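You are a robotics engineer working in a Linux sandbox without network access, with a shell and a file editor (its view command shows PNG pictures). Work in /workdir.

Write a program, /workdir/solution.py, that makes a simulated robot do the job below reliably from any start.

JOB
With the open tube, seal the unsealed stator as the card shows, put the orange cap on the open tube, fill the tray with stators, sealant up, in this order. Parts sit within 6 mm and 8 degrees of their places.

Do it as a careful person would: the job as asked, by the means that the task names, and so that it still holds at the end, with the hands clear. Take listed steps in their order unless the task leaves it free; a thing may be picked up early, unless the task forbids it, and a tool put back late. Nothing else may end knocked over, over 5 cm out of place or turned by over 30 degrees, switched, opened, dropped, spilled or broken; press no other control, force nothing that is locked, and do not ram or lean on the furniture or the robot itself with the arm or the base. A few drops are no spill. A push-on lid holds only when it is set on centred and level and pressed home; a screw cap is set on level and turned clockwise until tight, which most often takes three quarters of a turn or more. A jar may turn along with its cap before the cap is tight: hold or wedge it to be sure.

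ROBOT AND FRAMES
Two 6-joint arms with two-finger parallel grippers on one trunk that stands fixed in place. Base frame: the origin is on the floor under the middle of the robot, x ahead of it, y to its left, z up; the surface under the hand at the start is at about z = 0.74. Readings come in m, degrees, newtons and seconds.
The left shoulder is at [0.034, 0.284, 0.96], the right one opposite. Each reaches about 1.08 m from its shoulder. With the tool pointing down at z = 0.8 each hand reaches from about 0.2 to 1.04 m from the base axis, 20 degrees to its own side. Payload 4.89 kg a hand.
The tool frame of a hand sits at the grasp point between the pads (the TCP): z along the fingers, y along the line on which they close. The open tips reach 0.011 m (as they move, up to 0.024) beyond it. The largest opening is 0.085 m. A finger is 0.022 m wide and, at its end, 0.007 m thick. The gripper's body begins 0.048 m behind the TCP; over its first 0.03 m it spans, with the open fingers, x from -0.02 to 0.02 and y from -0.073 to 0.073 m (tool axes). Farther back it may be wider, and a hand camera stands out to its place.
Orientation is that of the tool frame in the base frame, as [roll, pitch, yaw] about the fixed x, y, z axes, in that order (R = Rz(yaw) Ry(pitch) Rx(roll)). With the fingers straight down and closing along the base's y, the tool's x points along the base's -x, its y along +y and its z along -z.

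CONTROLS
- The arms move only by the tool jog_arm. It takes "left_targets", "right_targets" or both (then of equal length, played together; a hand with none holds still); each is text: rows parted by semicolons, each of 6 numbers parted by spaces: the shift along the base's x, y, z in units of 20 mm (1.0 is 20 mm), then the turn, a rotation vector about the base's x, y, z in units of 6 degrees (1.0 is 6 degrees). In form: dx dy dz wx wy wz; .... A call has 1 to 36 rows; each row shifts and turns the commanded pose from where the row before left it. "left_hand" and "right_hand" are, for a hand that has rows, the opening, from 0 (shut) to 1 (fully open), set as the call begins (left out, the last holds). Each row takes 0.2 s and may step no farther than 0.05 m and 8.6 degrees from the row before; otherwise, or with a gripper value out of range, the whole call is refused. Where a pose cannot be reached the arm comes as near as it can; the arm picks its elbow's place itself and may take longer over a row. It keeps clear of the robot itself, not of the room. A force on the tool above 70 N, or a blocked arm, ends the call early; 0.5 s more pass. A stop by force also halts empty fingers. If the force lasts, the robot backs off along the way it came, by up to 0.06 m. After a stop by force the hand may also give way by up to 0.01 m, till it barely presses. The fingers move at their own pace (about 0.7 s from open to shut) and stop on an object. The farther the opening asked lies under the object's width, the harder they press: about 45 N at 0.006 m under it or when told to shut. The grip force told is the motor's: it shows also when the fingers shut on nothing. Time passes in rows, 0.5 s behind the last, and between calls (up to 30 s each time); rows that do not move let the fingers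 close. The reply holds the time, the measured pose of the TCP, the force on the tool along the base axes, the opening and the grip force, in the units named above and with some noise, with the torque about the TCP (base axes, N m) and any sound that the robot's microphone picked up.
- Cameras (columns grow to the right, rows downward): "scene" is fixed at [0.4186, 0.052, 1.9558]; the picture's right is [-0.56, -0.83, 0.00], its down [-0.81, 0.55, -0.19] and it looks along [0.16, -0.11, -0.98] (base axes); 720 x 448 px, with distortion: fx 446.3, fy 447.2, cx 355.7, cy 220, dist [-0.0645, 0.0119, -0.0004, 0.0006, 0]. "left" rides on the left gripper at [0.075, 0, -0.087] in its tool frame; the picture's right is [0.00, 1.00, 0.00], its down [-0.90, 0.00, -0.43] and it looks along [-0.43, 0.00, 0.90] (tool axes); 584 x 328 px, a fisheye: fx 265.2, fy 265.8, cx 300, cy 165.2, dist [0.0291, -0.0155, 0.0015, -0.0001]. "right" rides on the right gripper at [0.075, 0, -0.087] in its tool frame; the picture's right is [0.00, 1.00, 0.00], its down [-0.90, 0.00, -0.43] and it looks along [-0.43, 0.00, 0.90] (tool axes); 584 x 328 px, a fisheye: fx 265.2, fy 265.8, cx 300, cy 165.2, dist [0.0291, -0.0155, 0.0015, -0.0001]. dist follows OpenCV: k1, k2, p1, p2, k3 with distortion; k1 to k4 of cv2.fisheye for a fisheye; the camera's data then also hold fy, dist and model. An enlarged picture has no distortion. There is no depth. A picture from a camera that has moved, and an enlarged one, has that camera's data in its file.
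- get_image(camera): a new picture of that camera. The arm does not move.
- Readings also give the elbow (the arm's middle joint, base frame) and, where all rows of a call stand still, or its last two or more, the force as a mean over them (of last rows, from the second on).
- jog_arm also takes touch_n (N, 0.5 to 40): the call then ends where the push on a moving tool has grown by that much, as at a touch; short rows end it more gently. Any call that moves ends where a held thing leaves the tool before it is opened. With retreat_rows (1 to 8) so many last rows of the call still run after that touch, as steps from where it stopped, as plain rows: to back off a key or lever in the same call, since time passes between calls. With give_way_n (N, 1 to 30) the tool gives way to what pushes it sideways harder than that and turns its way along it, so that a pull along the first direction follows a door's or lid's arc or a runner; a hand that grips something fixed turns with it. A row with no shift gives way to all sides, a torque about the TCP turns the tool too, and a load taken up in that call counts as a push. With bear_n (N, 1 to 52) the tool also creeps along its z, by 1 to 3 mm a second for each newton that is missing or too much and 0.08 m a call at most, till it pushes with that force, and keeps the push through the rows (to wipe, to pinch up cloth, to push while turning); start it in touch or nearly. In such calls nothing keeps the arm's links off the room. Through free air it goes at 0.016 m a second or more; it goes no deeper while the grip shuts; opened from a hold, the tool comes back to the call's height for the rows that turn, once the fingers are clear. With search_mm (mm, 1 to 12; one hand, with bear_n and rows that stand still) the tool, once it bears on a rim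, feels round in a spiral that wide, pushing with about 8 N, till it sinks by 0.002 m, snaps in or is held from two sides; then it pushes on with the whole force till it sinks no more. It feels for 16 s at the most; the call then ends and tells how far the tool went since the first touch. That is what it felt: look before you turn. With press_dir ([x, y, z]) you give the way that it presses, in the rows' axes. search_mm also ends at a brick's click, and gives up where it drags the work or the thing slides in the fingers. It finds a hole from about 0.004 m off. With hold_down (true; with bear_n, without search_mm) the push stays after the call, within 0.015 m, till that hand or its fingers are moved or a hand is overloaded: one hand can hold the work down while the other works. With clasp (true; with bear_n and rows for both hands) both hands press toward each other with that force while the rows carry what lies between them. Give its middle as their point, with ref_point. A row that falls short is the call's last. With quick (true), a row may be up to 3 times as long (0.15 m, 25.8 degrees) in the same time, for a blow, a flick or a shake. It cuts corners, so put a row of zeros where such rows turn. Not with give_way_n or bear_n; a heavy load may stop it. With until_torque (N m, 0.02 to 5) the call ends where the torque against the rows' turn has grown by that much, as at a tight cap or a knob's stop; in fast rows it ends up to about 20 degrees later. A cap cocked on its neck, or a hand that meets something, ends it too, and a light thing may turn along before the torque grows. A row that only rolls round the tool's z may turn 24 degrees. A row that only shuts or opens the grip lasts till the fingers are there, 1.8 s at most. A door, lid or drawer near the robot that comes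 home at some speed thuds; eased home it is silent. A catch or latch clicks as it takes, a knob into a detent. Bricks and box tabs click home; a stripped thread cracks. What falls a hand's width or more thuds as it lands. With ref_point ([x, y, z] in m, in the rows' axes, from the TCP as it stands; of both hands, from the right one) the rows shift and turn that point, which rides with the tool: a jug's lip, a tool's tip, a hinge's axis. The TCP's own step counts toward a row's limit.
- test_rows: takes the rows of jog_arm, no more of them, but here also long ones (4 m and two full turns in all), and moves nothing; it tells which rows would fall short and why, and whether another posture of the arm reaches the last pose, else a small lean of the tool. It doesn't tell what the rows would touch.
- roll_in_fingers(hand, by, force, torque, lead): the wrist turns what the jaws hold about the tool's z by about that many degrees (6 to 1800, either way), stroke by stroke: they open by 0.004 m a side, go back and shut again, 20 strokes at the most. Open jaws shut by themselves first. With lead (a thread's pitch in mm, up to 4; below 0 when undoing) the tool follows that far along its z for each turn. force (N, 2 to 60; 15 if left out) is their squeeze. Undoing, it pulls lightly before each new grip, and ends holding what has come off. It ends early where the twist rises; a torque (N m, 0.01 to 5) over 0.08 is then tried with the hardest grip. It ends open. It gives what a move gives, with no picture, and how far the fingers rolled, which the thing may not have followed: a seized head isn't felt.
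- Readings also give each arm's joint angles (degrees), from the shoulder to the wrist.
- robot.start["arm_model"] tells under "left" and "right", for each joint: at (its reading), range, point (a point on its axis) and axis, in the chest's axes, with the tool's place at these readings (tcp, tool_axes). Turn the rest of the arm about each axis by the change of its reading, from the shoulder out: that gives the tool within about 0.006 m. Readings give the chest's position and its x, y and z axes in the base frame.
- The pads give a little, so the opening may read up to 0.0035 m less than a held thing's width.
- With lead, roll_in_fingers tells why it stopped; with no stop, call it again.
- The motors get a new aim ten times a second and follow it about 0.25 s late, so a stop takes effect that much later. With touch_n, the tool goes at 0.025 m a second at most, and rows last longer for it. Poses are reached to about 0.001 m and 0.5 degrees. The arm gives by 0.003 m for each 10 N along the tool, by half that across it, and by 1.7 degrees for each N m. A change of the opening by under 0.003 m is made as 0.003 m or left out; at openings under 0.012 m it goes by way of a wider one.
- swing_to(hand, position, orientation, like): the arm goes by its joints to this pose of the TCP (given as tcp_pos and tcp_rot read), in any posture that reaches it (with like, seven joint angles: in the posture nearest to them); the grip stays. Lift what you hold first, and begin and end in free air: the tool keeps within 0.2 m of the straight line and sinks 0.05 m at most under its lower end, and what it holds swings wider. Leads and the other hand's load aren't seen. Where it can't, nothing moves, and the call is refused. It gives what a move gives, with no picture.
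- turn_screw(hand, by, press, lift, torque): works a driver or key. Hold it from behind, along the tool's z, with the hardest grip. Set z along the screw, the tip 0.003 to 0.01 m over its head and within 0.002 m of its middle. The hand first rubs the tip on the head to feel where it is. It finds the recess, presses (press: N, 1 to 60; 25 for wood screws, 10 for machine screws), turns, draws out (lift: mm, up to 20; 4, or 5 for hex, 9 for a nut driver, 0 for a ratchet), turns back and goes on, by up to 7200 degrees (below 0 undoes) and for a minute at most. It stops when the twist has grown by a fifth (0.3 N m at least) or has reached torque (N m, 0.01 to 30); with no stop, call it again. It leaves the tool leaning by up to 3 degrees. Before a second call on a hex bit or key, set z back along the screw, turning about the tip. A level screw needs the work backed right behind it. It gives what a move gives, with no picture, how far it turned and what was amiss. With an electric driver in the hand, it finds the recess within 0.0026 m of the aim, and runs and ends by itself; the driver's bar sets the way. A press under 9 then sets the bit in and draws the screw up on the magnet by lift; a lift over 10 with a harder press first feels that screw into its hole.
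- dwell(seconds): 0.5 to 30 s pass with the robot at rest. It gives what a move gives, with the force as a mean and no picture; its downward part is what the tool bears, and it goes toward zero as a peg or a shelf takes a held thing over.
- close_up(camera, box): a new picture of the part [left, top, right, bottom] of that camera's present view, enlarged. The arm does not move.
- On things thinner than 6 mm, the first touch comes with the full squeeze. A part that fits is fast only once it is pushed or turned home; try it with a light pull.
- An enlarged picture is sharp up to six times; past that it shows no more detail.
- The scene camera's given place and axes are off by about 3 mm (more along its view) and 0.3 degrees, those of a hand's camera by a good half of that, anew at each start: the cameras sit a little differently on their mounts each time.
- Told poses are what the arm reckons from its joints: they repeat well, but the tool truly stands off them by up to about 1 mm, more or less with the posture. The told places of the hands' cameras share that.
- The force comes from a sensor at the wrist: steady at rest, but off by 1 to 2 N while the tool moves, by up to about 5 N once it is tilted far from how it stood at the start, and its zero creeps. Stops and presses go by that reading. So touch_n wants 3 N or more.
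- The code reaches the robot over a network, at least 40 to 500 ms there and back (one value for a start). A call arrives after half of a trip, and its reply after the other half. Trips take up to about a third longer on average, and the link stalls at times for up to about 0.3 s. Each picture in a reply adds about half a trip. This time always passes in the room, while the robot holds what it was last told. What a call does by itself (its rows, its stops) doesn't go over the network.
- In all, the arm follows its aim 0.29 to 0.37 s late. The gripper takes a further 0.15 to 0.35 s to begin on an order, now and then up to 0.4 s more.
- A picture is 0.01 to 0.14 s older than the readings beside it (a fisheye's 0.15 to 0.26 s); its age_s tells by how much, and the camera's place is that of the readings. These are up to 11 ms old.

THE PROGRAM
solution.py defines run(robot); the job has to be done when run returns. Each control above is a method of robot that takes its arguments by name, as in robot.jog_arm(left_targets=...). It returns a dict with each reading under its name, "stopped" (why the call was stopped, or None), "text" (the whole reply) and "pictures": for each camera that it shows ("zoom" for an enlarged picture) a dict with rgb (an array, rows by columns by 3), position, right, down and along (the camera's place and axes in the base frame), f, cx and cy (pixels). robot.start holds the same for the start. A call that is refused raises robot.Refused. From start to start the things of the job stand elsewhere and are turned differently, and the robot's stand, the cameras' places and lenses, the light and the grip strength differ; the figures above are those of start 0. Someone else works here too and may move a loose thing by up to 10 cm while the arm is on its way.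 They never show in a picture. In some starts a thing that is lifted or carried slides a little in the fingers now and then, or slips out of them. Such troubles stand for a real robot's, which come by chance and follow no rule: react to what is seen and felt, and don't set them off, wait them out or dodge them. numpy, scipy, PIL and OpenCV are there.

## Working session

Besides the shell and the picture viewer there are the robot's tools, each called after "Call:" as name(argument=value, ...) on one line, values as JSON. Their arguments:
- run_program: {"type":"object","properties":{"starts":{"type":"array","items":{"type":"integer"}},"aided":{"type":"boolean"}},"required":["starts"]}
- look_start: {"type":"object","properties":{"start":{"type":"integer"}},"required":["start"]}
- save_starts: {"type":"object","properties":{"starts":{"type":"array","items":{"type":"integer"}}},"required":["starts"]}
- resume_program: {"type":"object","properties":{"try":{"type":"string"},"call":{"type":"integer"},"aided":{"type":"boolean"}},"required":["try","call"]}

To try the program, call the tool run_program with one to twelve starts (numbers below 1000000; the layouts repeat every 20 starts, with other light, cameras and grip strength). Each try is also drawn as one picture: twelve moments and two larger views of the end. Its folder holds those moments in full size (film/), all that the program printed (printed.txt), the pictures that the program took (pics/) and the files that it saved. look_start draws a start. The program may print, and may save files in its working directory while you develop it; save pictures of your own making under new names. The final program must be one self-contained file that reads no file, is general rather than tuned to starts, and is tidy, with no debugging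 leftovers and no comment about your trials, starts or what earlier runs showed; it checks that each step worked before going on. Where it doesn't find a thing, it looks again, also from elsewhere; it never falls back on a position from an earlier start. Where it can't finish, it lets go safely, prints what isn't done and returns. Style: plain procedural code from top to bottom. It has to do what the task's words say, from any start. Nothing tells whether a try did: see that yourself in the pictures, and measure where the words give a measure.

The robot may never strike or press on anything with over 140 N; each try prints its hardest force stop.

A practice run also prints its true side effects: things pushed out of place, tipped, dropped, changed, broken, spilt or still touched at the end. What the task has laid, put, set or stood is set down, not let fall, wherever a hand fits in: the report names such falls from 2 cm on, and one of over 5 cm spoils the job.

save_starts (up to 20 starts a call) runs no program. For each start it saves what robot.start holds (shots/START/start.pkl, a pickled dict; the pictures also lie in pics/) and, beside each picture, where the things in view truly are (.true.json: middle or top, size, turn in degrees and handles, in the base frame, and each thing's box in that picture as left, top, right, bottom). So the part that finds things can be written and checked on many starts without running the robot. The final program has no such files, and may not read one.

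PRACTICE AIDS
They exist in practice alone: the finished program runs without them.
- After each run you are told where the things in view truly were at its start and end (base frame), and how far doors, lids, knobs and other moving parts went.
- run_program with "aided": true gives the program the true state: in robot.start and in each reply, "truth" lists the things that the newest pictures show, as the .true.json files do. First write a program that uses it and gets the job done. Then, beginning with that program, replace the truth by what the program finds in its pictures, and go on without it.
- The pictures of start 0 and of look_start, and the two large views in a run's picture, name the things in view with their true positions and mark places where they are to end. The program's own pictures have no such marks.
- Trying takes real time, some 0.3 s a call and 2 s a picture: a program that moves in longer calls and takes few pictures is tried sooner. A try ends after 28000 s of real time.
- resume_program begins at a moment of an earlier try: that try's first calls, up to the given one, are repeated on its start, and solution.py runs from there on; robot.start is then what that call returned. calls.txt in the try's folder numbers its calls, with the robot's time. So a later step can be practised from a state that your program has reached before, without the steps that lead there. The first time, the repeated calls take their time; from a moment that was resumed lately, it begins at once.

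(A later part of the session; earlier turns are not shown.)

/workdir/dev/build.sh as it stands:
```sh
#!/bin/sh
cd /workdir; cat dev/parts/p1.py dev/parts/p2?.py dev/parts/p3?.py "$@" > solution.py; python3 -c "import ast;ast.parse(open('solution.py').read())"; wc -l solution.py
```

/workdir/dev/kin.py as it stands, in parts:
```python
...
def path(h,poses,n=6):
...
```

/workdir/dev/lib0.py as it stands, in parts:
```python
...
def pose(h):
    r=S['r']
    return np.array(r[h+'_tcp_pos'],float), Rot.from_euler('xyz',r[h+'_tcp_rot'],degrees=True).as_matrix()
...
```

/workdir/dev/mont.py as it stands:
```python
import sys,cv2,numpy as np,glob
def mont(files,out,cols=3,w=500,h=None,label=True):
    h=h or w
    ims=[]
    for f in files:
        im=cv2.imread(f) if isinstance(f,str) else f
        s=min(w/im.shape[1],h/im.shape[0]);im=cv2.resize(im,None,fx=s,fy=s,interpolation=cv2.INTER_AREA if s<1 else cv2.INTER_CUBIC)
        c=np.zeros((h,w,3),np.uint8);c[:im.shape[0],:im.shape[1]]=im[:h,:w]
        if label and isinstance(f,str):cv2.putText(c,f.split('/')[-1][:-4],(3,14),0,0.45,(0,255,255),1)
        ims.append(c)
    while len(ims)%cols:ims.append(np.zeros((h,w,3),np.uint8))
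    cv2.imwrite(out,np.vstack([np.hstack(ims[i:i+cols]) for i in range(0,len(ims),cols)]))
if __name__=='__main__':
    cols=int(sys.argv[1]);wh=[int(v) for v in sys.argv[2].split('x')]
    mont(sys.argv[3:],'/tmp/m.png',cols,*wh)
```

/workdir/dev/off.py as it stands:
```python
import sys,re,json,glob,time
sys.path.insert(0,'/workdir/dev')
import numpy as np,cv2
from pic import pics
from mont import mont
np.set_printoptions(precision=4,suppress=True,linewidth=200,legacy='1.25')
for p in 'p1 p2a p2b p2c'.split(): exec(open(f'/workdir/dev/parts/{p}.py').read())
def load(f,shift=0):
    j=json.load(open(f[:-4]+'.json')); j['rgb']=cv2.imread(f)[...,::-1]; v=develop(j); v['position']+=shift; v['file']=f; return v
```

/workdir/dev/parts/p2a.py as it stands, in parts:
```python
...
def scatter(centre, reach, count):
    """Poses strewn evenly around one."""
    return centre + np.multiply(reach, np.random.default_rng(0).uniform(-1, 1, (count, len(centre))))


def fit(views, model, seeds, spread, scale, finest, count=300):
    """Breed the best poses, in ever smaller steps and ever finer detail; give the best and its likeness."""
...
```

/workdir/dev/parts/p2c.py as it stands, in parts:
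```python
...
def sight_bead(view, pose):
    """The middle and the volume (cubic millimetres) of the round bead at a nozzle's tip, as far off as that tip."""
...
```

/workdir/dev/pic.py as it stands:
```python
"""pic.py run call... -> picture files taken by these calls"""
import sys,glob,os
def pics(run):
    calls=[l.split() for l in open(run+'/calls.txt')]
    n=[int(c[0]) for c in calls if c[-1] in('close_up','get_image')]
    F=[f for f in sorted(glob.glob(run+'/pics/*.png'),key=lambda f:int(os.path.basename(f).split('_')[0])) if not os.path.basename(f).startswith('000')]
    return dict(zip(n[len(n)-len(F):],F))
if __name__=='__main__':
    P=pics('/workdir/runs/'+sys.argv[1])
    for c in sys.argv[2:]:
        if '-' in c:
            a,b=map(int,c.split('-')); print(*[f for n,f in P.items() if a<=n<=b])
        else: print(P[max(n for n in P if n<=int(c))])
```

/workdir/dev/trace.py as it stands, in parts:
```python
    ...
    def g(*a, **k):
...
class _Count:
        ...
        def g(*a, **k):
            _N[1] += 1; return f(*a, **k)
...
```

View /workdir/runs/085_start172/film.png

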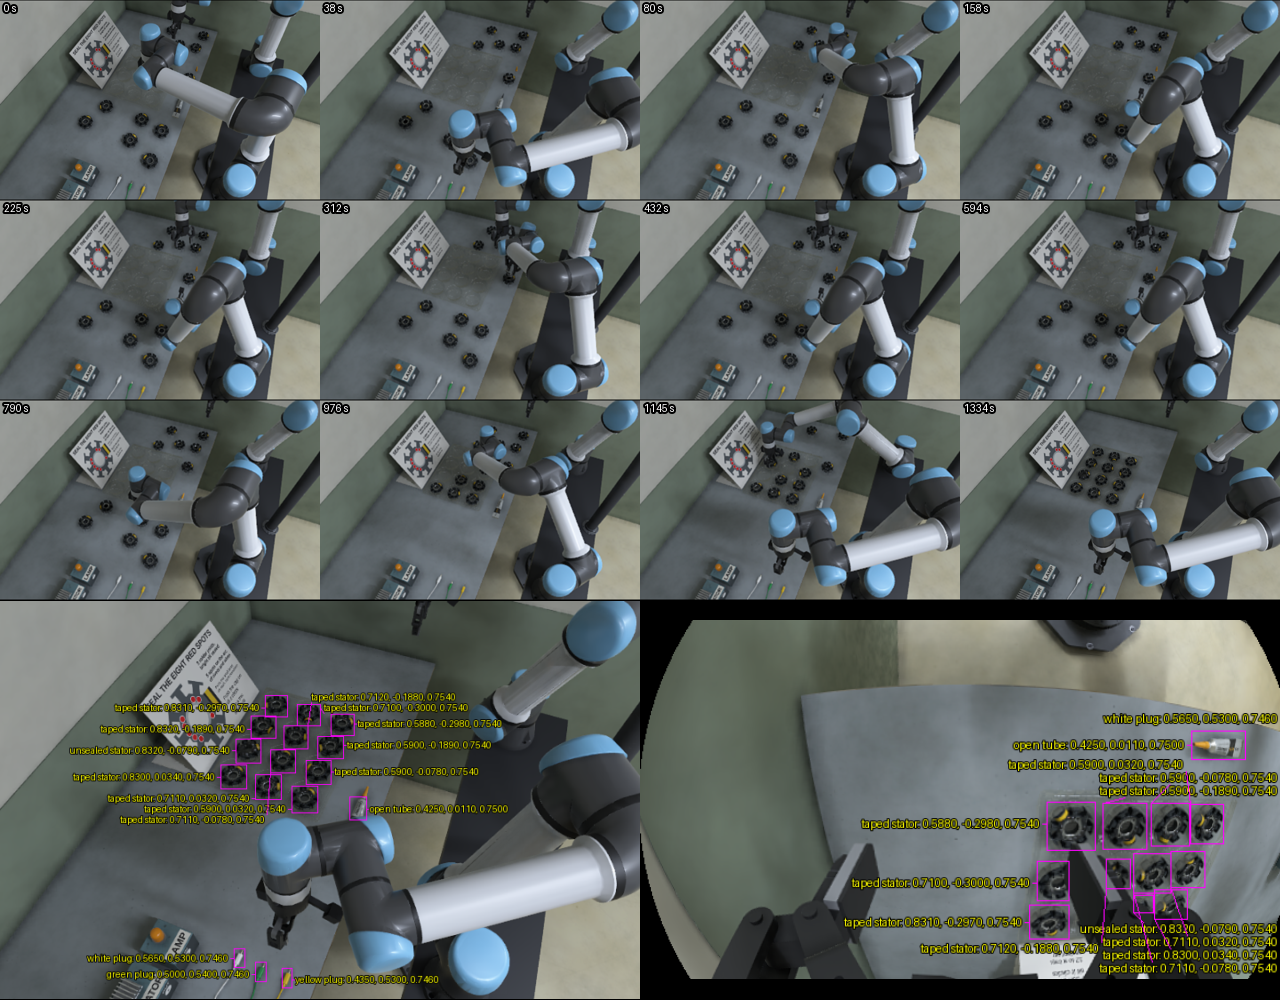

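```bash
cd /workdir/runs/085_start172/pics && python3 /workdir/dev/mont.py 6 300x300 339_zoom.png 342_zoom.png 345_zoom.png 348_zoom.png 356_zoom.png 357_zoom.png 359_zoom.png 371_zoom.png 373_zoom.png 387_zoom.png 389_zoom.png 392_zoom.png 409_zoom.png 410_zoom.png 412_zoom.png 413_zoom.png 414_zoom.png 418_zoom.png 426_zoom.png 434_zoom.png 435_zoom.png 441_zoom.png 692_zoom.png 704_zoom.png; sed -n '360,420p' ../calls.txt | tr '\n' ';'
```

```text
360 671.4 s jog_arm;361 675.4 s jog_arm;362 680.6 s jog_arm;363 681.1 s close_up;364 681.7 s close_up;365 684.8 s jog_arm;366 685.2 s close_up;367 685.8 s close_up;368 686.7 s close_up;369 692.3 s jog_arm;370 692.7 s get_image;371 695.8 s jog_arm;372 696.2 s close_up;373 700.6 s jog_arm;374 703.3 s jog_arm;375 705.3 s jog_arm;376 709.5 s jog_arm;377 710.0 s get_image;378 712.9 s jog_arm;379 713.2 s close_up;380 715.5 s jog_arm;381 718.5 s jog_arm;382 720.9 s jog_arm;383 722.8 s jog_arm;384 726.8 s jog_arm;385 728.9 s jog_arm;386 730.7 s jog_arm;387 731.1 s close_up;388 731.7 s close_up;389 734.0 s jog_arm;390 735.6 s jog_arm;391 739.0 s jog_arm;392 740.7 s jog_arm;393 742.5 s jog_arm;394 742.9 s close_up;395 744.7 s jog_arm;396 746.6 s jog_arm;397 749.0 s jog_arm;398 750.4 s jog_arm;399 751.9 s jog_arm;400 753.3 s jog_arm;401 754.8 s jog_arm;402 756.2 s jog_arm;403 757.6 s jog_arm;404 759.5 s jog_arm;405 763.9 s jog_arm;406 765.5 s jog_arm;407 769.5 s jog_arm;408 772.5 s jog_arm;409 774.1 s jog_arm;410 776.1 s jog_arm;411 780.7 s jog_arm;412 785.5 s jog_arm;413 785.9 s get_image;414 790.1 s jog_arm;415 790.5 s close_up;416 793.7 s jog_arm;417 796.3 s jog_arm;418 798.7 s jog_arm;419 800.5 s jog_arm;420 803.7 s jog_arm;
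```

View /tmp/m.png

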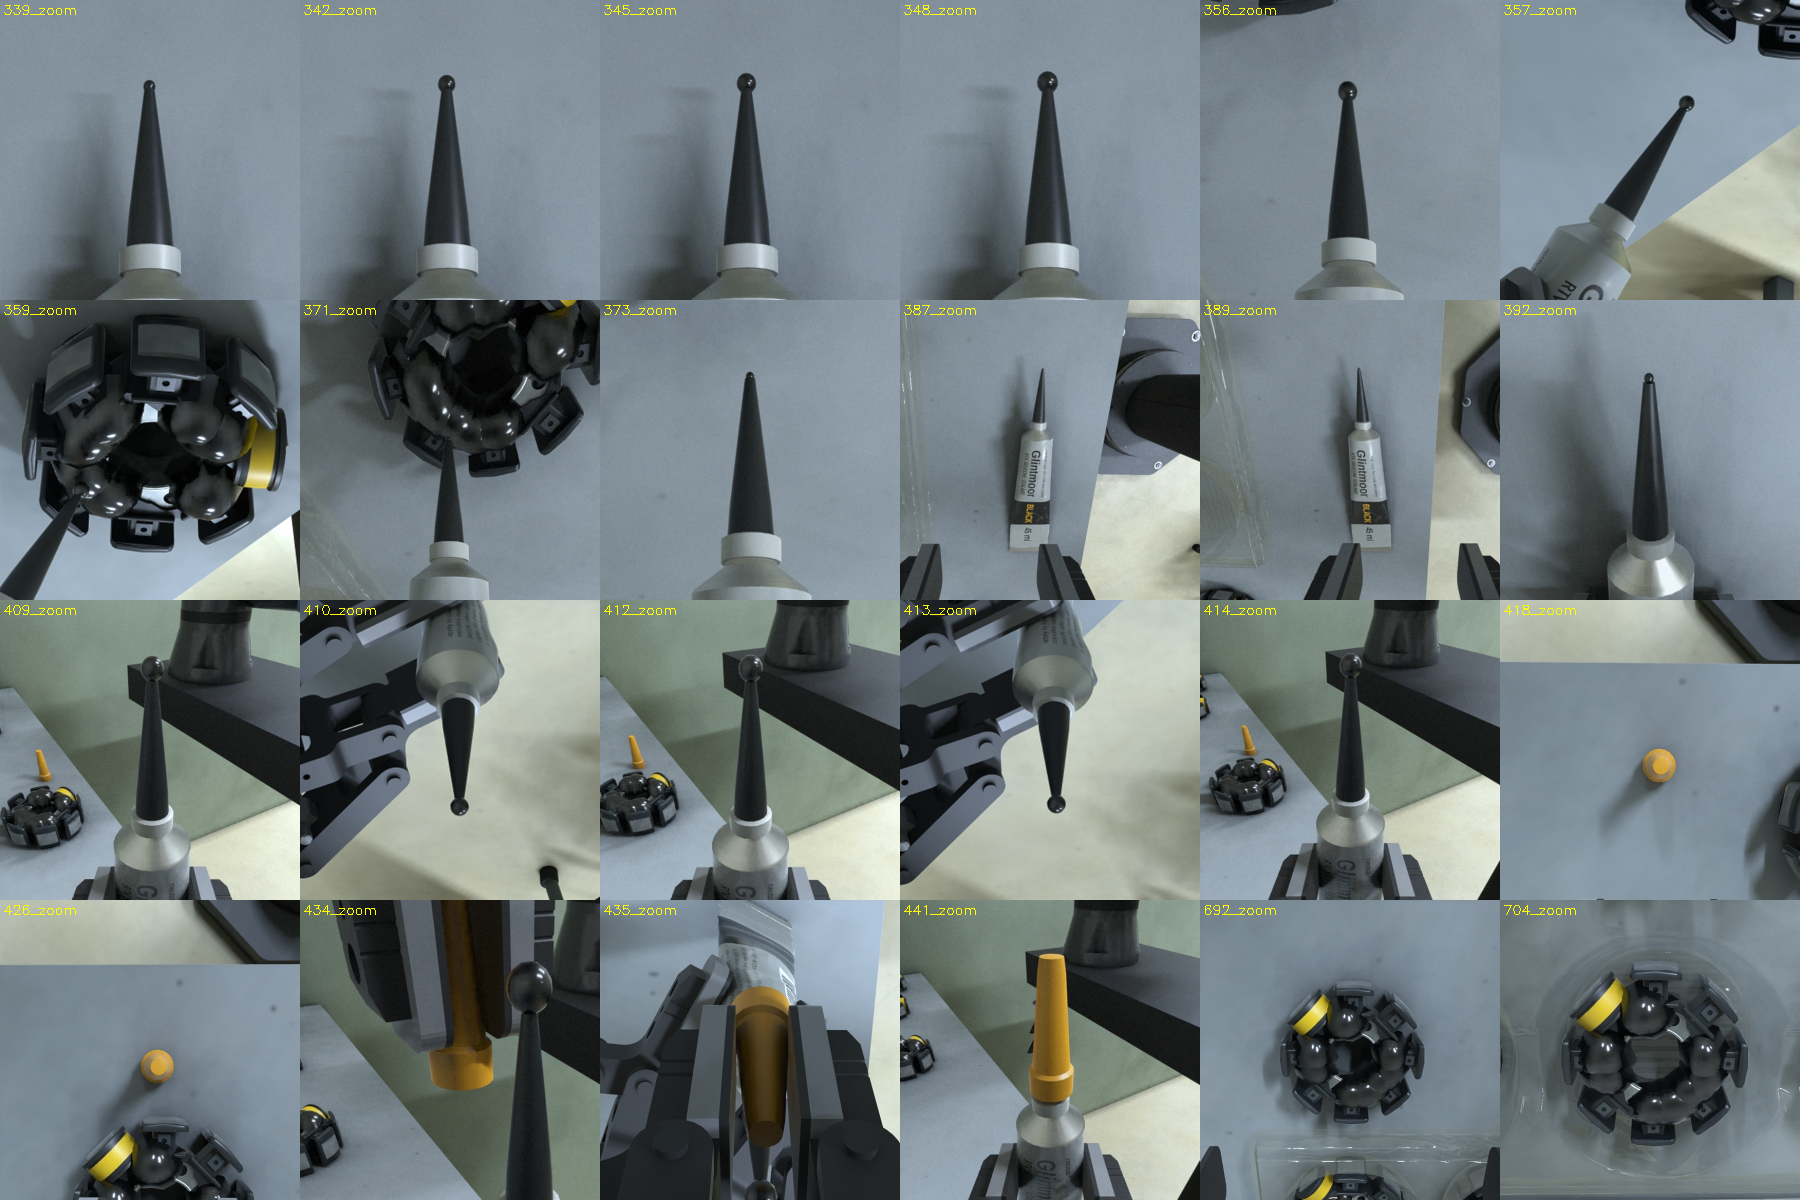

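```bash
cd /workdir && cat dev/trace.py; cat dev/lifts.py; sed -n '340,362p' runs/085_start172/calls.txt | tr '\n' ';'; ls runs | grep -E "^0(73|80)" | tr '\n' ' '
```

```text
# ---- dev trace
import time as _time, functools as _ft, traceback as _tb
np.set_printoptions(precision=4, suppress=True, linewidth=200, legacy='1.25')
_L = []; _N = [0, 0]
def _fmt(x):
    if isinstance(x, dict): return 'view'
    if isinstance(x, (tuple, list)): return '(' + ','.join(_fmt(v) for v in x[:6]) + ')'
    if isinstance(x, (float, np.floating)): return '%.4g' % x
    if callable(x): return x.__name__
    if isinstance(x, np.ndarray) and x.size > 8: return 'arr'
    return str(x)
def _log(s): _L.append('%6.1f #%d %s%s' % (world.readings['clock'] if hasattr(world, 'readings') else 0, _N[1], ' ' * _N[0], s))
def _wrapf(name, enter=False):
    f = globals()[name]
    @_ft.wraps(f)
    def g(*a, **k):
        if enter: _log('> %s %s' % (name, _fmt(a))); _N[0] += 1
        try: r = f(*a, **k)
        finally:
            if enter: _N[0] -= 1
        if name == 'fit':
            if a[1] is not blot_model and not (a[1] is stator_model and a[4] == 0.003): _log('fit %s %s' % (a[1].__name__, _fmt(r)))
        elif name == 'move':
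            h = a[0]; e = (tool(h)[0] - a[1]) * 1000
            _log('move %s %s %s err %s F%s w%.4f g%.1f%s' % (h[0], a[1].round(4), np.round(stance(h)), e.round(1), reading(h, 'wrist_force'), reading(h, 'width'), reading(h, 'gripper_force'), '' if r else ' FAIL'))
        elif name == 'grip':
            h = a[0]; _log('grip %s %.4f w%.4f g%.1f' % (h[0], a[1], reading(h, 'width'), reading(h, 'gripper_force')))
        elif name == 'jog':
            e = [l[:110] for l in world.readings['text'].split('\n') if not l.startswith(('left', 'right', 'chest', 'clock', 'hardest', 'stops so'))]
            if e: _log('NOTE %s' % e)
        else: _log('< %s %s' % (name, _fmt(r)))
        return r
    globals()[name] = g
for _n in 'fit move grip jog plan_grasp bare_joints sight_bead neck_run spot_wall cap_depth pocket_of close_on_tube change'.split(): _wrapf(_n)
for _n in 'see_tray inspect find_stator calibrate find_tube locate_tube fetch_tube lift_tube lay_tube see_nozzle see_bead draw_bead dab touch_joint seal_joints find_cap take_cap fetch_cap stand_tube slip_cap_on press_cap next_stator take_stator seat_stator fill_with seal_stator cap_tube fill_tray'.split(): _wrapf(_n, True)
class _Count:
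    def __init__(s, r): s.r = r
    def __getattr__(s, n):
        f = getattr(s.r, n)
        if n in ('start', 'Refused'): return f
        def g(*a, **k):
            _N[1] += 1; return f(*a, **k)
        return g
_run = run
def run(robot):
    try: _run(_Count(robot))
    except BaseException: _L.append(_tb.format_exc()); raise
    finally:
        _log('mount %s' % getattr(world, 'mount_error', None)); open('log.txt', 'w').write('\n'.join(_L) + '\n')
import sys,re,glob
out=[]
for f in sum((sorted(glob.glob(f'/workdir/runs/{p}_start*/log.txt')) for p in sys.argv[1:]),[]):
    L=open(f).read().split('\n'); cur=None; R=[]
    for l in L:
        if '> lift_tube' in l: cur=dict(g=None,t=None,slip='',inl=True); R.append(cur)
        m=re.search(r'^ *([\d.]+) .*grip l \S+ w\S+ g([\d.]+)',l)
        if m and cur and cur['inl']: cur['g']=float(m.group(2)); cur['t']=float(m.group(1))
        if '< lift_tube' in l: cur['inl']=False
        if 'left the tool' in l and 'left hand' in l and cur: cur['slip']='!%.1fs'%(float(l.split()[0])-cur['t'])
        if '< lay_tube' in l or 'fill_tray' in l: cur=None
    print(f.split('/')[-2],' '.join('%.1f%s'%(r['g'],r['slip']) for r in R if r['g'] is not None))
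340 616.1 s get_image;341 639.0 s jog_arm;342 639.3 s close_up;343 641.6 s jog_arm;344 642.0 s close_up;345 645.5 s jog_arm;346 648.5 s jog_arm;347 648.9 s close_up;348 651.1 s jog_arm;349 652.5 s jog_arm;350 654.4 s jog_arm;351 656.0 s jog_arm;352 657.8 s jog_arm;353 659.4 s jog_arm;354 661.0 s jog_arm;355 662.7 s jog_arm;356 664.5 s jog_arm;357 666.1 s jog_arm;358 668.1 s jog_arm;359 669.8 s jog_arm;360 671.4 s jog_arm;361 675.4 s jog_arm;362 680.6 s jog_arm;073_start132 073_start133 073_start134 073_start135 073_start136 073_start137 073_start138 073_start139 073_start140 073_start141 073_start142 073_start143 080_start137 080_start143 080_start144 080_start145 080_start146 080_start147 080_start148 080_start149 080_start150 080_start151 080_start152 080_start153 
```

```bash
cd /workdir && python3 - <<'E'
import re,glob
for f in sorted(glob.glob('runs/073_start*/log.txt')+glob.glob('runs/080_start*/log.txt')):
    L=open(f).read().split('\n'); out=[];on=False;prev=[];cur=[]
    for l in L:
        if '> lift_tube' in l: cur=[]
        m=re.search(r'grip l (\S+) w(\S+) g([\d.]+)',l)
        if m and float(m.group(1))<0.033: cur.append('%.1f/%.1f:%s'%(1000*float(m.group(1)),1000*float(m.group(2)),m.group(3)))
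        if '> stand_tube' in l: on=True
        if '< lift_tube' in l:
            if on: out.append(' '.join(cur)); on=False
            elif not out: prev=list(cur)
    print(f.split('/')[1],'| last dab',' '.join(prev),'| stand',' || '.join(out))
E
sh dev/build.sh dev/trace.py
```

```text
073_start132 | last dab 26.9/29.3:9.7 27.0/29.3:10.3 27.1/29.3:10.3 27.2/29.3:5.7 | stand 26.9/29.5:15.0 27.2/29.5:13.1 27.3/29.5:10.4 27.4/29.5:8.6
073_start133 | last dab 26.6/29.1:6.8 | stand 26.5/29.6:9.7 27.1/29.6:8.0
073_start134 | last dab 26.7/29.2:9.3 26.9/29.2:7.4 | stand 26.8/29.7:9.7 27.4/29.7:7.3
073_start135 | last dab 26.4/29.2:5.9 | stand 26.3/29.2:10.0 26.7/29.2:9.1
073_start136 | last dab 25.7/29.7:7.5 | stand 26.0/29.7:8.2
073_start137 | last dab 26.6/29.0:12.9 26.7/29.0:9.8 26.8/29.0:9.8 26.9/29.0:10.9 26.9/29.0:10.4 26.9/29.0:10.1 26.9/29.0:10.2 | stand 26.6/29.0:14.3 26.7/29.0:14.9 26.8/29.7:12.1 27.6/29.7:10.6 27.6/29.7:10.7 27.6/29.7:9.8
073_start138 | last dab 26.2/29.1:8.1 | stand 26.4/29.5:8.8
073_start139 | last dab 26.1/29.1:8.1 | stand 26.3/29.6:8.3
073_start140 | last dab 26.4/29.7:9.2 | stand 26.9/30.0:8.3 || 27.2/29.7:8.1
073_start141 | last dab 26.5/29.0:8.5 | stand 26.6/29.7:12.8 27.4/29.7:5.7
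073_start142 | last dab 25.6/28.0:9.4 25.7/28.0:10.7 25.8/28.3:6.2 | stand 25.8/28.7:10.5 26.4/28.7:10.9 26.5/28.7:10.9 26.6/28.7:6.8
073_start143 | last dab 26.7/29.1:8.7 | stand 26.7/29.6:16.4 27.3/29.6:13.5 27.4/29.6:11.3 27.5/29.6:9.7
080_start137 | last dab 26.8/29.0:9.6 | stand 26.8/29.7:14.2 27.2/29.7:14.1 27.4/29.7:14.0 27.5/29.7:10.7 27.6/29.7:10.1
080_start143 | last dab 26.8/29.1:6.3 | stand 26.6/29.6:13.9 27.2/29.6:9.5
080_start144 | last dab 26.0/29.3:7.7 | stand 26.0/29.5:8.8
080_start145 | last dab 26.5/29.2:7.0 | stand 26.4/29.6:9.1
080_start146 | last dab 25.6/29.2:7.6 | stand 25.6/29.6:10.0 26.2/29.6:8.1 || 26.3/30.0:8.4
080_start147 | last dab 27.1/29.5:8.6 | stand 27.2/29.5:10.2 27.4/29.5:9.0
080_start148 | last dab 26.8/29.3:5.8 | stand 26.5/29.6:11.5 27.0/30.0:9.3
080_start149 | last dab 26.4/29.2:6.2 | stand 26.2/29.5:10.9 26.7/29.5:9.1
080_start150 | last dab 25.4/29.6:8.3 | stand 25.7/29.6:9.5
080_start151 | last dab 26.3/29.1:9.3 | stand 26.5/29.7:11.2 27.0/29.7:8.9
080_start152 | last dab 26.7/29.2:10.9 27.0/29.2:5.8 | stand 26.8/29.6:13.7 27.3/29.6:10.2 27.4/29.6:10.3 27.4/29.6:7.6 || 27.5/29.6:9.5
080_start153 | last dab 26.8/29.2:6.8 | stand 26.7/29.6:14.2 27.3/29.6:11.0 27.4/29.6:8.7
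1314 solution.py
```

Call:
run_program(starts=[170,172,173,158], aided=false)

```text
start 170: the program ran to its end; ended at 965 s after 605 calls; force stops 0; side effects: none; picture: runs/086_start170/film.png
truly, at the start (base frame, m): open tube middle [0.467, 0.065, 0.75], turned -87.0 degrees; unsealed stator middle [0.482, -0.117, 0.753], turned 143.0 degrees; taped stator middle [0.496, 0.238, 0.753], turned 106.0 degrees; taped stator middle [0.616, 0.21, 0.753], turned -86.0 degrees; taped stator middle [0.893, 0.222, 0.753], turned -7.0 degrees; taped stator middle [0.583, 0.469, 0.753], turned 114.0 degrees; taped stator middle [0.738, 0.255, 0.753], turned 90.0 degrees; taped stator middle [0.752, 0.421, 0.753], turned 119.0 degrees; taped stator middle [0.508, -0.392, 0.753], turned -14.0 degrees; taped stator middle [0.628, -0.395, 0.753], turned 7.0 degrees; taped stator middle [0.868, -0.436, 0.753], turned 124.0 degrees; taped stator middle [0.488, -0.605, 0.753], turned 159.0 degrees; taped stator middle [0.647, -0.543, 0.753], turned -173.0 degrees; orange cap middle [0.458, -0.242, 0.76], turned -91.0 degrees; batch stator tray middle [0.76, -0.08, 0.758], turned 0.0 degrees; white plug middle [0.615, 0.58, 0.746], turned 90.0 degrees
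truly, at the end (base frame, m): open tube middle [0.466, 0.068, 0.75], turned -87.0 degrees; taped stator middle [0.639, -0.243, 0.754], turned -142.0 degrees; unsealed stator middle [0.76, -0.134, 0.754], turned 144.0 degrees; taped stator middle [0.638, -0.026, 0.754], turned 105.0 degrees; taped stator middle [0.88, 0.085, 0.754], turned -57.0 degrees; taped stator middle [0.878, -0.025, 0.754], turned -8.0 degrees; taped stator middle [0.761, -0.025, 0.754], turned 113.0 degrees; taped stator middle [0.759, 0.085, 0.754], turned 0.0 degrees; taped stator middle [0.642, 0.085, 0.754], turned 119.0 degrees; taped stator middle [0.638, -0.135, 0.754], turned -14.0 degrees; taped stator middle [0.878, -0.245, 0.754], turned 8.0 degrees; taped stator middle [0.761, -0.244, 0.754], turned -146.0 degrees; taped stator middle [0.879, -0.134, 0.754], turned -99.0 degrees; yellow plug middle [0.485, 0.58, 0.746], turned 90.0 degrees; green plug middle [0.55, 0.59, 0.746], turned 90.0 degrees; white plug middle [0.615, 0.58, 0.746], turned 90.0 degrees

start 172: the program ran to its end; ended at 1372 s after 663 calls; force stops 0; side effects: harm booked: stray ml (batch tube/cap, law seal: unset to 0.1124); picture: runs/086_start172/film.png
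truly, at the start (base frame, m): open tube middle [0.426, 0.008, 0.75], turned -89.0 degrees; unsealed stator middle [0.433, -0.204, 0.753], turned -146.0 degrees; taped stator middle [0.463, 0.21, 0.753], turned -66.0 degrees; taped stator middle [0.594, 0.183, 0.753], turned -100.0 degrees; taped stator middle [0.827, 0.177, 0.753], turned 31.0 degrees; taped stator middle [0.457, 0.391, 0.753], turned -16.0 degrees; taped stator middle [0.6, 0.323, 0.753], turned -106.0 degrees; taped stator middle [0.885, 0.313, 0.753], turned -88.0 degrees; taped stator middle [0.471, -0.491, 0.753], turned 171.0 degrees; taped stator middle [0.588, -0.482, 0.753], turned 18.0 degrees; taped stator middle [0.727, -0.421, 0.753], turned -7.0 degrees; taped stator middle [0.453, -0.638, 0.753], turned -162.0 degrees; taped stator middle [0.692, -0.609, 0.753], turned 163.0 degrees; orange cap middle [0.409, -0.299, 0.76], turned -93.0 degrees; batch stator tray middle [0.71, -0.13, 0.758], turned 0.0 degrees
truly, at the end (base frame, m): open tube middle [0.426, 0.011, 0.75], turned -89.0 degrees; taped stator middle [0.597, -0.298, 0.754], turned -172.0 degrees; unsealed stator middle [0.715, -0.188, 0.754], turned -145.0 degrees; taped stator middle [0.597, 0.03, 0.754], turned -68.0 degrees; taped stator middle [0.835, 0.031, 0.754], turned -101.0 degrees; taped stator middle [0.597, -0.19, 0.754], turned 31.0 degrees; taped stator middle [0.716, -0.078, 0.754], turned -12.0 degrees; taped stator middle [0.715, 0.033, 0.754], turned 165.0 degrees; taped stator middle [0.596, -0.079, 0.754], turned -88.0 degrees; taped stator middle [0.837, -0.079, 0.754], turned 170.0 degrees; taped stator middle [0.716, -0.301, 0.754], turned 108.0 degrees; taped stator middle [0.836, -0.299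, 0.754], turned 23.0 degrees; taped stator middle [0.837, -0.188, 0.754], turned -136.0 degrees; yellow plug middle [0.435, 0.53, 0.746], turned 90.0 degrees; green plug middle [0.5, 0.54, 0.746], turned 90.0 degrees; white plug middle [0.565, 0.53, 0.746], turned 90.0 degrees

start 173: the program ran to its end; ended at 1097 s after 633 calls; force stops 0; side effects: none; picture: runs/086_start173/film.png
truly, at the start (base frame, m): open tube middle [0.43, 0.095, 0.75], turned -91.0 degrees; unsealed stator middle [0.446, -0.094, 0.753], turned -39.0 degrees; taped stator middle [0.454, 0.278, 0.753], turned -150.0 degrees; taped stator middle [0.637, 0.293, 0.753], turned -74.0 degrees; taped stator middle [0.766, 0.28, 0.753], turned -153.0 degrees; taped stator middle [0.437, 0.476, 0.753], turned 117.0 degrees; taped stator middle [0.59, 0.484, 0.753], turned -113.0 degrees; taped stator middle [0.765, 0.416, 0.753], turned -48.0 degrees; taped stator middle [0.48, -0.34, 0.753], turned 17.0 degrees; taped stator middle [0.608, -0.35, 0.753], turned 11.0 degrees; taped stator middle [0.8, -0.408, 0.753], turned 158.0 degrees; taped stator middle [0.466, -0.514, 0.753], turned -116.0 degrees; taped stator middle [0.625, -0.5, 0.753], turned 54.0 degrees; orange cap middle [0.4, -0.211, 0.76], turned -95.0 degrees; batch stator tray middle [0.71, -0.03, 0.758], turned 0.0 degrees; white plug middle [0.565, 0.63, 0.746], turned 90.0 degrees
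truly, at the end (base frame, m): open tube middle [0.43, 0.097, 0.75], turned -92.0 degrees; taped stator middle [0.588, -0.196, 0.754], turned -36.0 degrees; unsealed stator middle [0.588, -0.085, 0.754], turned -38.0 degrees; taped stator middle [0.708, 0.022, 0.754], turned -151.0 degrees; taped stator middle [0.709, 0.133, 0.754], turned -164.0 degrees; taped stator middle [0.828, 0.133, 0.754], turned -153.0 degrees; taped stator middle [0.589, 0.022, 0.754], turned 117.0 degrees; taped stator middle [0.828, 0.022, 0.754], turned -113.0 degrees; taped stator middle [0.587, 0.134, 0.754], turned -49.0 degrees; taped stator middle [0.708, -0.197, 0.754], turned 110.0 degrees; taped stator middle [0.829, -0.198, 0.754], turned 11.0 degrees; taped stator middle [0.829, -0.087, 0.754], turned 157.0 degrees; taped stator middle [0.71, -0.085, 0.754], turned -71.0 degrees; yellow plug middle [0.435, 0.63, 0.746], turned 90.0 degrees; green plug middle [0.5, 0.64, 0.746], turned 90.0 degrees; white plug middle [0.565, 0.63, 0.746], turned 90.0 degrees

start 158: the program ran to its end; ended at 962 s after 614 calls; force stops 0; side effects: none; picture: runs/086_start158/film.png
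truly, at the start (base frame, m): open tube middle [0.479, -0.047, 0.75], turned -79.0 degrees; unsealed stator middle [0.484, -0.21, 0.753], turned 2.0 degrees; taped stator middle [0.481, 0.118, 0.753], turned 177.0 degrees; taped stator middle [0.588, 0.111, 0.753], turned -95.0 degrees; taped stator middle [0.881, 0.123, 0.753], turned -32.0 degrees; taped stator middle [0.566, 0.34, 0.753], turned 45.0 degrees; taped stator middle [0.706, 0.218, 0.753], turned 154.0 degrees; taped stator middle [0.952, 0.251, 0.753], turned 143.0 degrees; taped stator middle [0.531, -0.509, 0.753], turned -120.0 degrees; taped stator middle [0.653, -0.507, 0.753], turned 8.0 degrees; taped stator middle [0.776, -0.487, 0.753], turned 138.0 degrees; taped stator middle [0.518, -0.658, 0.753], turned -65.0 degrees; taped stator middle [0.719, -0.649, 0.753], turned -155.0 degrees; orange cap middle [0.513, -0.353, 0.76], turned -83.0 degrees; batch stator tray middle [0.76, -0.18, 0.758], turned 0.0 degrees
truly, at the end (base frame, m): open tube middle [0.478, -0.045, 0.75], turned -79.0 degrees; taped stator middle [0.643, -0.346, 0.754], turned -156.0 degrees; unsealed stator middle [0.88, -0.126, 0.754], turned 2.0 degrees; taped stator middle [0.878, -0.018, 0.754], turned 178.0 degrees; taped stator middle [0.639, -0.015, 0.754], turned -67.0 degrees; taped stator middle [0.757, -0.126, 0.754], turned -32.0 degrees; taped stator middle [0.637, -0.128, 0.754], turned 45.0 degrees; taped stator middle [0.758, -0.016, 0.754], turned 65.0 degrees; taped stator middle [0.638, -0.236, 0.754], turned 143.0 degrees; taped stator middle [0.882, -0.235, 0.754], turned -120.0 degrees; taped stator middle [0.761, -0.348, 0.754], turned 99.0 degrees; taped stator middle [0.883, -0.347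, 0.754], turned 139.0 degrees; taped stator middle [0.761, -0.235, 0.754], turned -64.0 degrees; yellow plug middle [0.485, 0.48, 0.746], turned 90.0 degrees; green plug middle [0.55, 0.49, 0.746], turned 90.0 degrees; white plug middle [0.615, 0.48, 0.746], turned 90.0 degrees
```

```bash
cd /workdir && grep -nE "grip l 0.02|> lift_tube|> draw_bead|< dab|> stand_tube|< see_bead" runs/086_start172/log.txt | sed 's/^[0-9]*: *//; s/  */ /g' | cut -c1-70 | awk '{ $1="";$2=""; printf "%s |", $0; if ($0 ~ /dab/) print "" }'; echo; sed -n '/> stand_tube/,/< stand_tube/p' runs/086_start172/log.txt | cut -c1-170; sed -n '/> slip_cap_on/,/< press_cap/p' runs/086_start172/log.txt | tail -22 | cut -c1-170
```

```text
  > draw_bead (50) |  grip l 0.0260 w0.0292 g17.2 |  grip l 0.0265 w0.0292 g10.4 |  grip l 0.0262 w0.0292 g13.8 |  > lift_tube () |  grip l 0.0271 w0.0292 g6.5 |  < see_bead (78.13,36.1) |  < dab 74.32 |
  > draw_bead (50) |  grip l 0.0259 w0.0292 g17.5 |  grip l 0.0264 w0.0292 g12.5 |  > lift_tube () |  grip l 0.0271 w0.0292 g6.5 |  < see_bead (59.66,35.9) |  < dab 55.81 |
  > draw_bead (50) |  grip l 0.0261 w0.0289 g14.2 |  grip l 0.0260 w0.0292 g12.0 |  grip l 0.0260 w0.0292 g13.5 |  > lift_tube () |  grip l 0.0270 w0.0292 g11.4 |  grip l 0.0271 w0.0292 g5.9 |  < see_bead (66.04,36) |  < dab 62.59 |
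  > draw_bead (50) |  grip l 0.0259 w0.0292 g14.6 |  grip l 0.0260 w0.0292 g13.8 |  > lift_tube () |  grip l 0.0270 w0.0292 g6.6 |  < see_bead (77.53,36.1) |  < dab 74 |
  > draw_bead (50) |  grip l 0.0260 w0.0292 g13.6 |  grip l 0.0261 w0.0292 g12.7 |  grip l 0.0261 w0.0292 g12.1 |  > lift_tube () |  grip l 0.0269 w0.0292 g10.3 |  grip l 0.0271 w0.0292 g10.2 |  grip l 0.0271 w0.0292 g9.7 |  < see_bead (51.64,36.2) |  < dab 51.64 |
  > draw_bead (50) |  grip l 0.0266 w0.0292 g13.4 |  grip l 0.0266 w0.0292 g10.1 |  grip l 0.0266 w0.0292 g8.3 |  grip l 0.0261 w0.0292 g16.2 |  > lift_tube () |  grip l 0.0271 w0.0292 g6.7 |  < see_bead (79.01,36) |  < dab 75.54 |
  > draw_bead (50) |  grip l 0.0262 w0.0292 g13.4 |  grip l 0.0262 w0.0292 g12.5 |  grip l 0.0262 w0.0292 g12.2 |  grip l 0.0263 w0.0292 g12.3 |  > lift_tube () |  grip l 0.0270 w0.0292 g9.8 |  < see_bead (56.2,36.1) |  < dab 52.15 |
  > draw_bead (50) |  grip l 0.0264 w0.0292 g12.1 |  grip l 0.0262 w0.0289 g12.3 |  grip l 0.0260 w0.0289 g11.9 |  grip l 0.0260 w0.0289 g12.2 |  > lift_tube () |  grip l 0.0268 w0.0292 g9.7 |  < see_bead (49.4,36.1) |  < dab 46.44 |
  > stand_tube () |  > lift_tube () |  grip l 0.0270 w0.0297 g13.9 |  grip l 0.0273 w0.0297 g11.2 |  grip l 0.0274 w0.0297 g10.4 |  grip l 0.0275 w0.0297 g10.1 |
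 632.1 #327  > stand_tube ()
 634.1 #328   grip l 0.0420 w0.0421 g0.1
 634.1 #328   > locate_tube (False)
 634.1 #328    > find_tube ()
 635.8 #329     move r [ 0.42   -0.4745  1.08  ] [ 0. -0.] err [ 0.4 -0.4 -0.6] F[-0.2 -0.5  0.8] w0.0853 g0.1
 640.2 #330     move l [0.5076 0.0004 1.0595] [ -0. -25.] err [-0.1  0.2 -0.6] F[0.6 1.1 0.9] w0.0421 g0.1
 640.2 #331     fit tube_model ([ 0.286  -0.1125  0.7814 -0.6418  0.5944 -0.4846],0.2384)
 640.2 #331     fit tube_model ([ 0.2507 -0.1463  0.7854  0.125   0.9861 -0.1092],0.2598)
 640.2 #331     fit tube_model ([ 0.3017  0.0889  0.7634 -0.3848 -0.9169 -0.1058],0.2983)
 640.2 #331     fit tube_model ([ 0.2131  0.0663  0.7715  0.9799 -0.1688 -0.1065],0.2287)
 640.2 #331     fit tube_model ([ 0.1833  0.0205  0.7601  0.733   0.6752 -0.0824],0.1416)
 640.2 #331     fit tube_model ([ 0.3214 -0.2943  0.7609  0.5457  0.8305 -0.1117],0.2356)
 640.2 #331     fit tube_model ([ 0.2521 -0.0902  0.7755  0.8206  0.5615 -0.1059],0.3056)
 640.2 #331     fit tube_model ([ 0.2686  0.081   0.7691  0.67   -0.7351 -0.1035],0.3855)
 640.2 #331     fit tube_model ([ 0.2714  0.1309  0.7916  0.686  -0.7186 -0.1141],0.3028)
 640.2 #331     fit tube_model ([ 0.3652  0.1226  0.7808  0.6526 -0.6118 -0.4469],0.2621)
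 640.2 #331     fit tube_model ([ 0.4514 -0.0881  0.7695 -0.3255 -0.9396 -0.1054],0.3145)
 640.2 #331     fit tube_model ([ 0.5536 -0.0874  0.7829 -0.858   0.5028 -0.1046],0.3704)
 640.2 #331     fit tube_model ([ 0.4273 -0.0814  0.7633 -0.0105  0.9948 -0.1014],0.6706)
 640.2 #331     fit tube_model ([ 0.4379  0.1646  0.7637 -0.0846 -0.9903 -0.1104],0.3947)
 640.2 #331     fit tube_model ([ 0.4027  0.0757  0.755   0.3743  0.9222 -0.0972],0.3415)
 640.2 #331     fit tube_model ([ 0.5635 -0.1082  0.7824 -0.8085 -0.5794 -0.1028],0.2875)
 640.2 #331     fit tube_model ([ 0.5534 -0.0874  0.7828 -0.8571  0.5036 -0.1089],0.3705)
 640.2 #331     fit tube_model ([ 0.5536 -0.0875  0.7819 -0.8578  0.5041 -0.1002],0.3704)
 640.2 #331     fit tube_model ([ 0.5568  0.0843  0.7696 -0.874  -0.4749 -0.103 ],0.3483)
 640.2 #331     fit tube_model ([ 0.5762  0.0913  0.7613 -0.6897  0.7172 -0.0998],0.3504)
 640.2 #331     fit tube_model ([ 0.6889 -0.2202  0.768  -0.2982  0.9504 -0.0884],0.3311)
 640.2 #331     fit tube_model ([ 0.5606 -0.0052  0.7677  0.6429 -0.7586 -0.1057],0.3272)
 640.2 #331     fit tube_model ([ 0.5632 -0.0517  0.7982  0.0618  0.993  -0.101 ],0.3383)
 640.2 #331     fit tube_model ([ 0.5529  0.199   0.7717  0.3433 -0.9335 -0.1037],0.3777)
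 640.2 #331     fit tube_model ([ 0.6561  0.245   0.7757 -0.7397 -0.665  -0.103 ],0.3862)
 662.1 #332     move l [ 0.4665 -0.0028  0.92  ] [91.  0.] err [ 1.4  0.9 -0.1] F[0.8 0.2 0.3] w0.0421 g0.0
 664.8 #334     move l [ 0.3865 -0.0037  0.92  ] [91. -0.] err [-0.2  0.1  0.3] F[ 1.3  0.4 -0.1] w0.0421 g0.2
 664.8 #335     fit tube_model ([ 0.4266 -0.0799  0.7583 -0.0039  0.9956 -0.0938],0.6775)
 664.8 #335     fit tube_model ([ 0.4267 -0.0799  0.7586 -0.0066  0.9954 -0.0951],0.658)
 664.8 #335    < find_tube [ 0.4267 -0.0799  0.7586 -0.0066  0.9954 -0.0951]
 664.8 #335   < locate_tube [ 0.4267 -0.0799  0.7586 -0.0066  0.9954 -0.0951]
 668.9 #336   move l [ 0.4262 -0.0041  0.8063] [90. 10.] err [ 0.5  0.  -0.2] F[-0.1 -0.4  0.2] w0.0421 g0.1
 671.9 #337   move l [ 0.4262 -0.0041  0.7663] [90. 10.] err [-0.3 -0.1 -0.1] F[0.7 0.1 0.2] w0.0421 g0.2
 671.9 #338   fit nozzle_model ([ 0.4269 -0.0805  0.7593 -0.0056  0.9943 -0.1066],0.64)
 671.9 #338   < sight_bead ([ 0.4269 -0.0803  0.7593],4.014)
 671.9 #338   > lift_tube ()
 674.3 #339    grip l 0.0270 w0.0297 g13.9
 674.3 #339    < close_on_tube 13.9
 676.1 #340    grip l 0.0360 w0.0367 g0.0
 677.9 #341    grip l 0.0273 w0.0297 g11.2
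 677.9 #341    < close_on_tube 11.2
 679.4 #342    grip l 0.0360 w0.0359 g0.1
 681.2 #343    grip l 0.0274 w0.0297 g10.4
 681.2 #343    < close_on_tube 10.4
 682.9 #344    grip l 0.0360 w0.0359 g0.1
 684.7 #345    grip l 0.0275 w0.0297 g10.1
 684.7 #345    < close_on_tube 10.1
 686.4 #346    move l [ 0.4252 -0.0045  0.7964] [90. 10.] err [ 0.2  0.9 -0.3] F[-0.3 -0.3 -1. ] w0.0297 g10.3
 686.4 #346   < lift_tube True
 688.0 #347   move l [ 0.4254 -0.0036  0.83  ] [90. 10.] err [ 0.3 -0.9  0.2] F[-0.1 -0.2 -1. ] w0.0297 g10.5
 692.0 #348   move l [0.4329 0.0204 0.8548] [ 60. -74.] err [0.3 0.8 0.1] F[1.5 3.  3.9] w0.0297 g10.5
 697.2 #349   move r [ 0.5114 -0.0945  1.0819] [130.  20.] err [-0.2  0.3 -0.6] F[-0.6 -0.8  0.5] w0.0853 g0.0
 697.2 #349   > see_nozzle ()
 697.2 #351    fit nozzle_model ([ 0.4257  0.0081  0.93   -0.0165 -0.0251 -0.9995],0.5609)
 697.2 #351   < see_nozzle (view,view)
 701.1 #352   move l [0.4347 0.0219 0.8402] [ 60. -72.] err [ 0.6 -0.1  0.4] F[1.5 3.3 3.8] w0.0297 g10.4
 701.1 #352   > see_nozzle ()
 701.1 #354    fit nozzle_model ([ 0.4259  0.0078  0.9157  0.0324 -0.0171 -0.9993],0.5966)
 701.1 #354   < see_nozzle (view,view)
 701.1 #354  < stand_tube True
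 722.5 #362    grip r 0.0060 w0.0124 g44.4
 724.3 #363    move r [ 0.41   -0.2986  0.8198] [90.  0.] err [-0.1  0.  -0.3] F[-0.4 -1.   0.8] w0.0124 g43.7
 724.3 #363   < take_cap (0,[0.0003 0.0002 0.0348])
 726.9 #364   move r [ 0.4261 -0.092   0.8248] [90.  0.] err [-0.4  0.2  0.1] F[-0.2 -1.  -0.1] w0.0124 g43.9
 728.9 #365   move r [ 0.4261 -0.092   0.9255] [90. -0.] err [-0.2 -0.   0.2] F[-0.9 -0.5 -0.1] w0.0124 g43.7
 730.9 #366   move r [ 0.4261 -0.022   0.9255] [90.  0.] err [ 0.4 -0.1 -0.3] F[ 0.3 -1.3  1.1] w0.0124 g43.2
 730.9 #368   fit cap_model ([ 0.4263 -0.0229  0.8915  0.0155 -0.0168  0.9997],0.3787)
 734.2 #369   move r [ 0.4261 -0.0214  0.9613] [90.  0.] err [ 0.2 -0.8  0.1] F[-0.5 -0.9  0.9] w0.0124 g43.8
 735.8 #370   move r [0.4261 0.0086 0.9613] [90.  0.] err [-0.1  0.6 -0.1] F[-0.2 -0.3  1. ] w0.0124 g44.2
 739.2 #371   move r [0.4272 0.008  0.9154] [90.  0.] err [-0.3  0.1 -0.2] F[-0.5 -0.8  1.2] w0.0124 g44.0
 741.0 #372   grip r 0.0350 w0.0351 g0.1
 742.9 #373   move r [0.4269 0.0081 0.9657] [90.  0.] err [-0.1  0.  -0.4] F[-0.4 -0.1  0.2] w0.0351 g0.1
 742.9 #373  < slip_cap_on None
 742.9 #374  < cap_depth 0.0362
 742.9 #374  > press_cap ()
 745.1 #375   move r [0.4259 0.0078 0.9657] [90.  0.] err [-0.3 -0.3  0.7] F[ 0.3 -0.6  1. ] w0.0351 g0.1
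 746.9 #376   grip r 0.0000 w0.0000 g33.4
 749.3 #377   NOTE ['stopped in row 7 (right hand): the force on the tool changed by as much as was asked; the commanded pose now l']
 749.3 #377   move r [0.4259 0.0078 0.9377] [90.  0.] err [0.3 0.2 3.6] F[-1.1 -0.5  1.7] w0.0000 g34.3 FAIL
 757.8 #383   NOTE ['heard: snap']
 759.6 #384   move r [0.4272 0.0091 0.9837] [90.  0.] err [-1.  -1.5 -8.9] F[-0.4 -0.6  0.1] w0.0000 g34.1 FAIL
 759.6 #384  < press_cap True
```

```bash
cd /workdir && cat > dev/standbead.py <<'E'
exec(open('/workdir/dev/off.py').read())
import os
for f in sum((sorted(glob.glob(f'/workdir/runs/{p}_start*/log.txt')) for p in sys.argv[1:]),[]):
    L=open(f).read().split('\n'); on=False; cur=[]; pose=None; tot=[]
    for l in L:
        if '> stand_tube' in l: on=True
        if not on: continue
        m=re.search(r'grip l (\S+) w(\S+) g([\d.]+)',l)
        if m and float(m.group(1))<0.033: cur.append('%.1f/%.1f:%s'%(1000*float(m.group(1)),1000*float(m.group(2)),m.group(3)))
        m=re.search(r'fit nozzle_model \(\[(.*?)\]',l)
        if m: pose=np.array(m.group(1).split(),float)
        if '< stand_tube True' in l: break
    vols=[]
    for j in sorted(glob.glob(os.path.dirname(f)+'/pics/*_zoom.json')):
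        J=json.load(open(j)); p=np.array(J['position']); a=np.array(J['along'])
        d=pose[:3]+0.018*pose[3:]-p
        if np.linalg.norm(np.cross(a,d))<0.02 and 0.85<p[2]<1.0 and np.linalg.norm(d)<0.2:
            v=load(j[:-5]+'.png')
            q,s=fit([v],nozzle_model,scatter(pose,[0.004,0.004,0.016,0.05,0.05,0],3000),[0.0005,0.0005,0.001,0.01,0.01,0],0.001,0.0002)
            if s>0.33: vols.append(int(sight_bead(v,q)[1]))
    print(f.split('/')[-2],' '.join(cur),'| bead',vols[:5])
E
python3 dev/standbead.py 073 080 086
```

```text
073_start132 26.9/29.5:15.0 27.2/29.5:13.1 27.3/29.5:10.4 27.4/29.5:8.6 | bead [0]
073_start133 26.5/29.6:9.7 27.1/29.6:8.0 | bead [0]
073_start134 26.8/29.7:9.7 27.4/29.7:7.3 | bead [0]
073_start135 26.3/29.2:10.0 26.7/29.2:9.1 | bead [1]
073_start136 26.0/29.7:8.2 | bead [0]
073_start137 26.6/29.0:14.3 26.7/29.0:14.9 26.8/29.7:12.1 27.6/29.7:10.6 27.6/29.7:10.7 27.6/29.7:9.8 | bead [5]
073_start138 26.4/29.5:8.8 | bead [9]
073_start139 26.3/29.6:8.3 | bead [0]
073_start140 26.9/30.0:8.3 27.2/29.7:8.1 | bead [20]
073_start141 26.6/29.7:12.8 27.4/29.7:5.7 | bead [16]
073_start142 25.8/28.7:10.5 26.4/28.7:10.9 26.5/28.7:10.9 26.6/28.7:6.8 | bead [5]
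073_start143 26.7/29.6:16.4 27.3/29.6:13.5 27.4/29.6:11.3 27.5/29.6:9.7 | bead [10]
080_start137 26.8/29.7:14.2 27.2/29.7:14.1 27.4/29.7:14.0 27.5/29.7:10.7 27.6/29.7:10.1 | bead [5]
080_start143 26.6/29.6:13.9 27.2/29.6:9.5 | bead [19]
080_start144 26.0/29.5:8.8 | bead [1]
080_start145 26.4/29.6:9.1 | bead [0]
080_start146 25.6/29.6:10.0 26.2/29.6:8.1 26.3/30.0:8.4 | bead [0]
080_start147 27.2/29.5:10.2 27.4/29.5:9.0 | bead [0]
080_start148 26.5/29.6:11.5 27.0/30.0:9.3 | bead [7]
080_start149 26.2/29.5:10.9 26.7/29.5:9.1 | bead [12]
080_start150 25.7/29.6:9.5 | bead [9]
080_start151 26.5/29.7:11.2 27.0/29.7:8.9 | bead [181]
080_start152 26.8/29.6:13.7 27.3/29.6:10.2 27.4/29.6:10.3 27.4/29.6:7.6 27.5/29.6:9.5 | bead [25]
080_start153 26.7/29.6:14.2 27.3/29.6:11.0 27.4/29.6:8.7 | bead [8]
086_start158 26.5/29.6:11.7 27.0/29.6:9.2 | bead [2]
086_start170 25.6/29.6:10.1 26.2/29.6:7.9 | bead [0]
086_start172 27.0/29.7:13.9 27.3/29.7:11.2 27.4/29.7:10.4 27.5/29.7:10.1 | bead [0]
086_start173 26.8/29.7:9.2 | bead [1]
```

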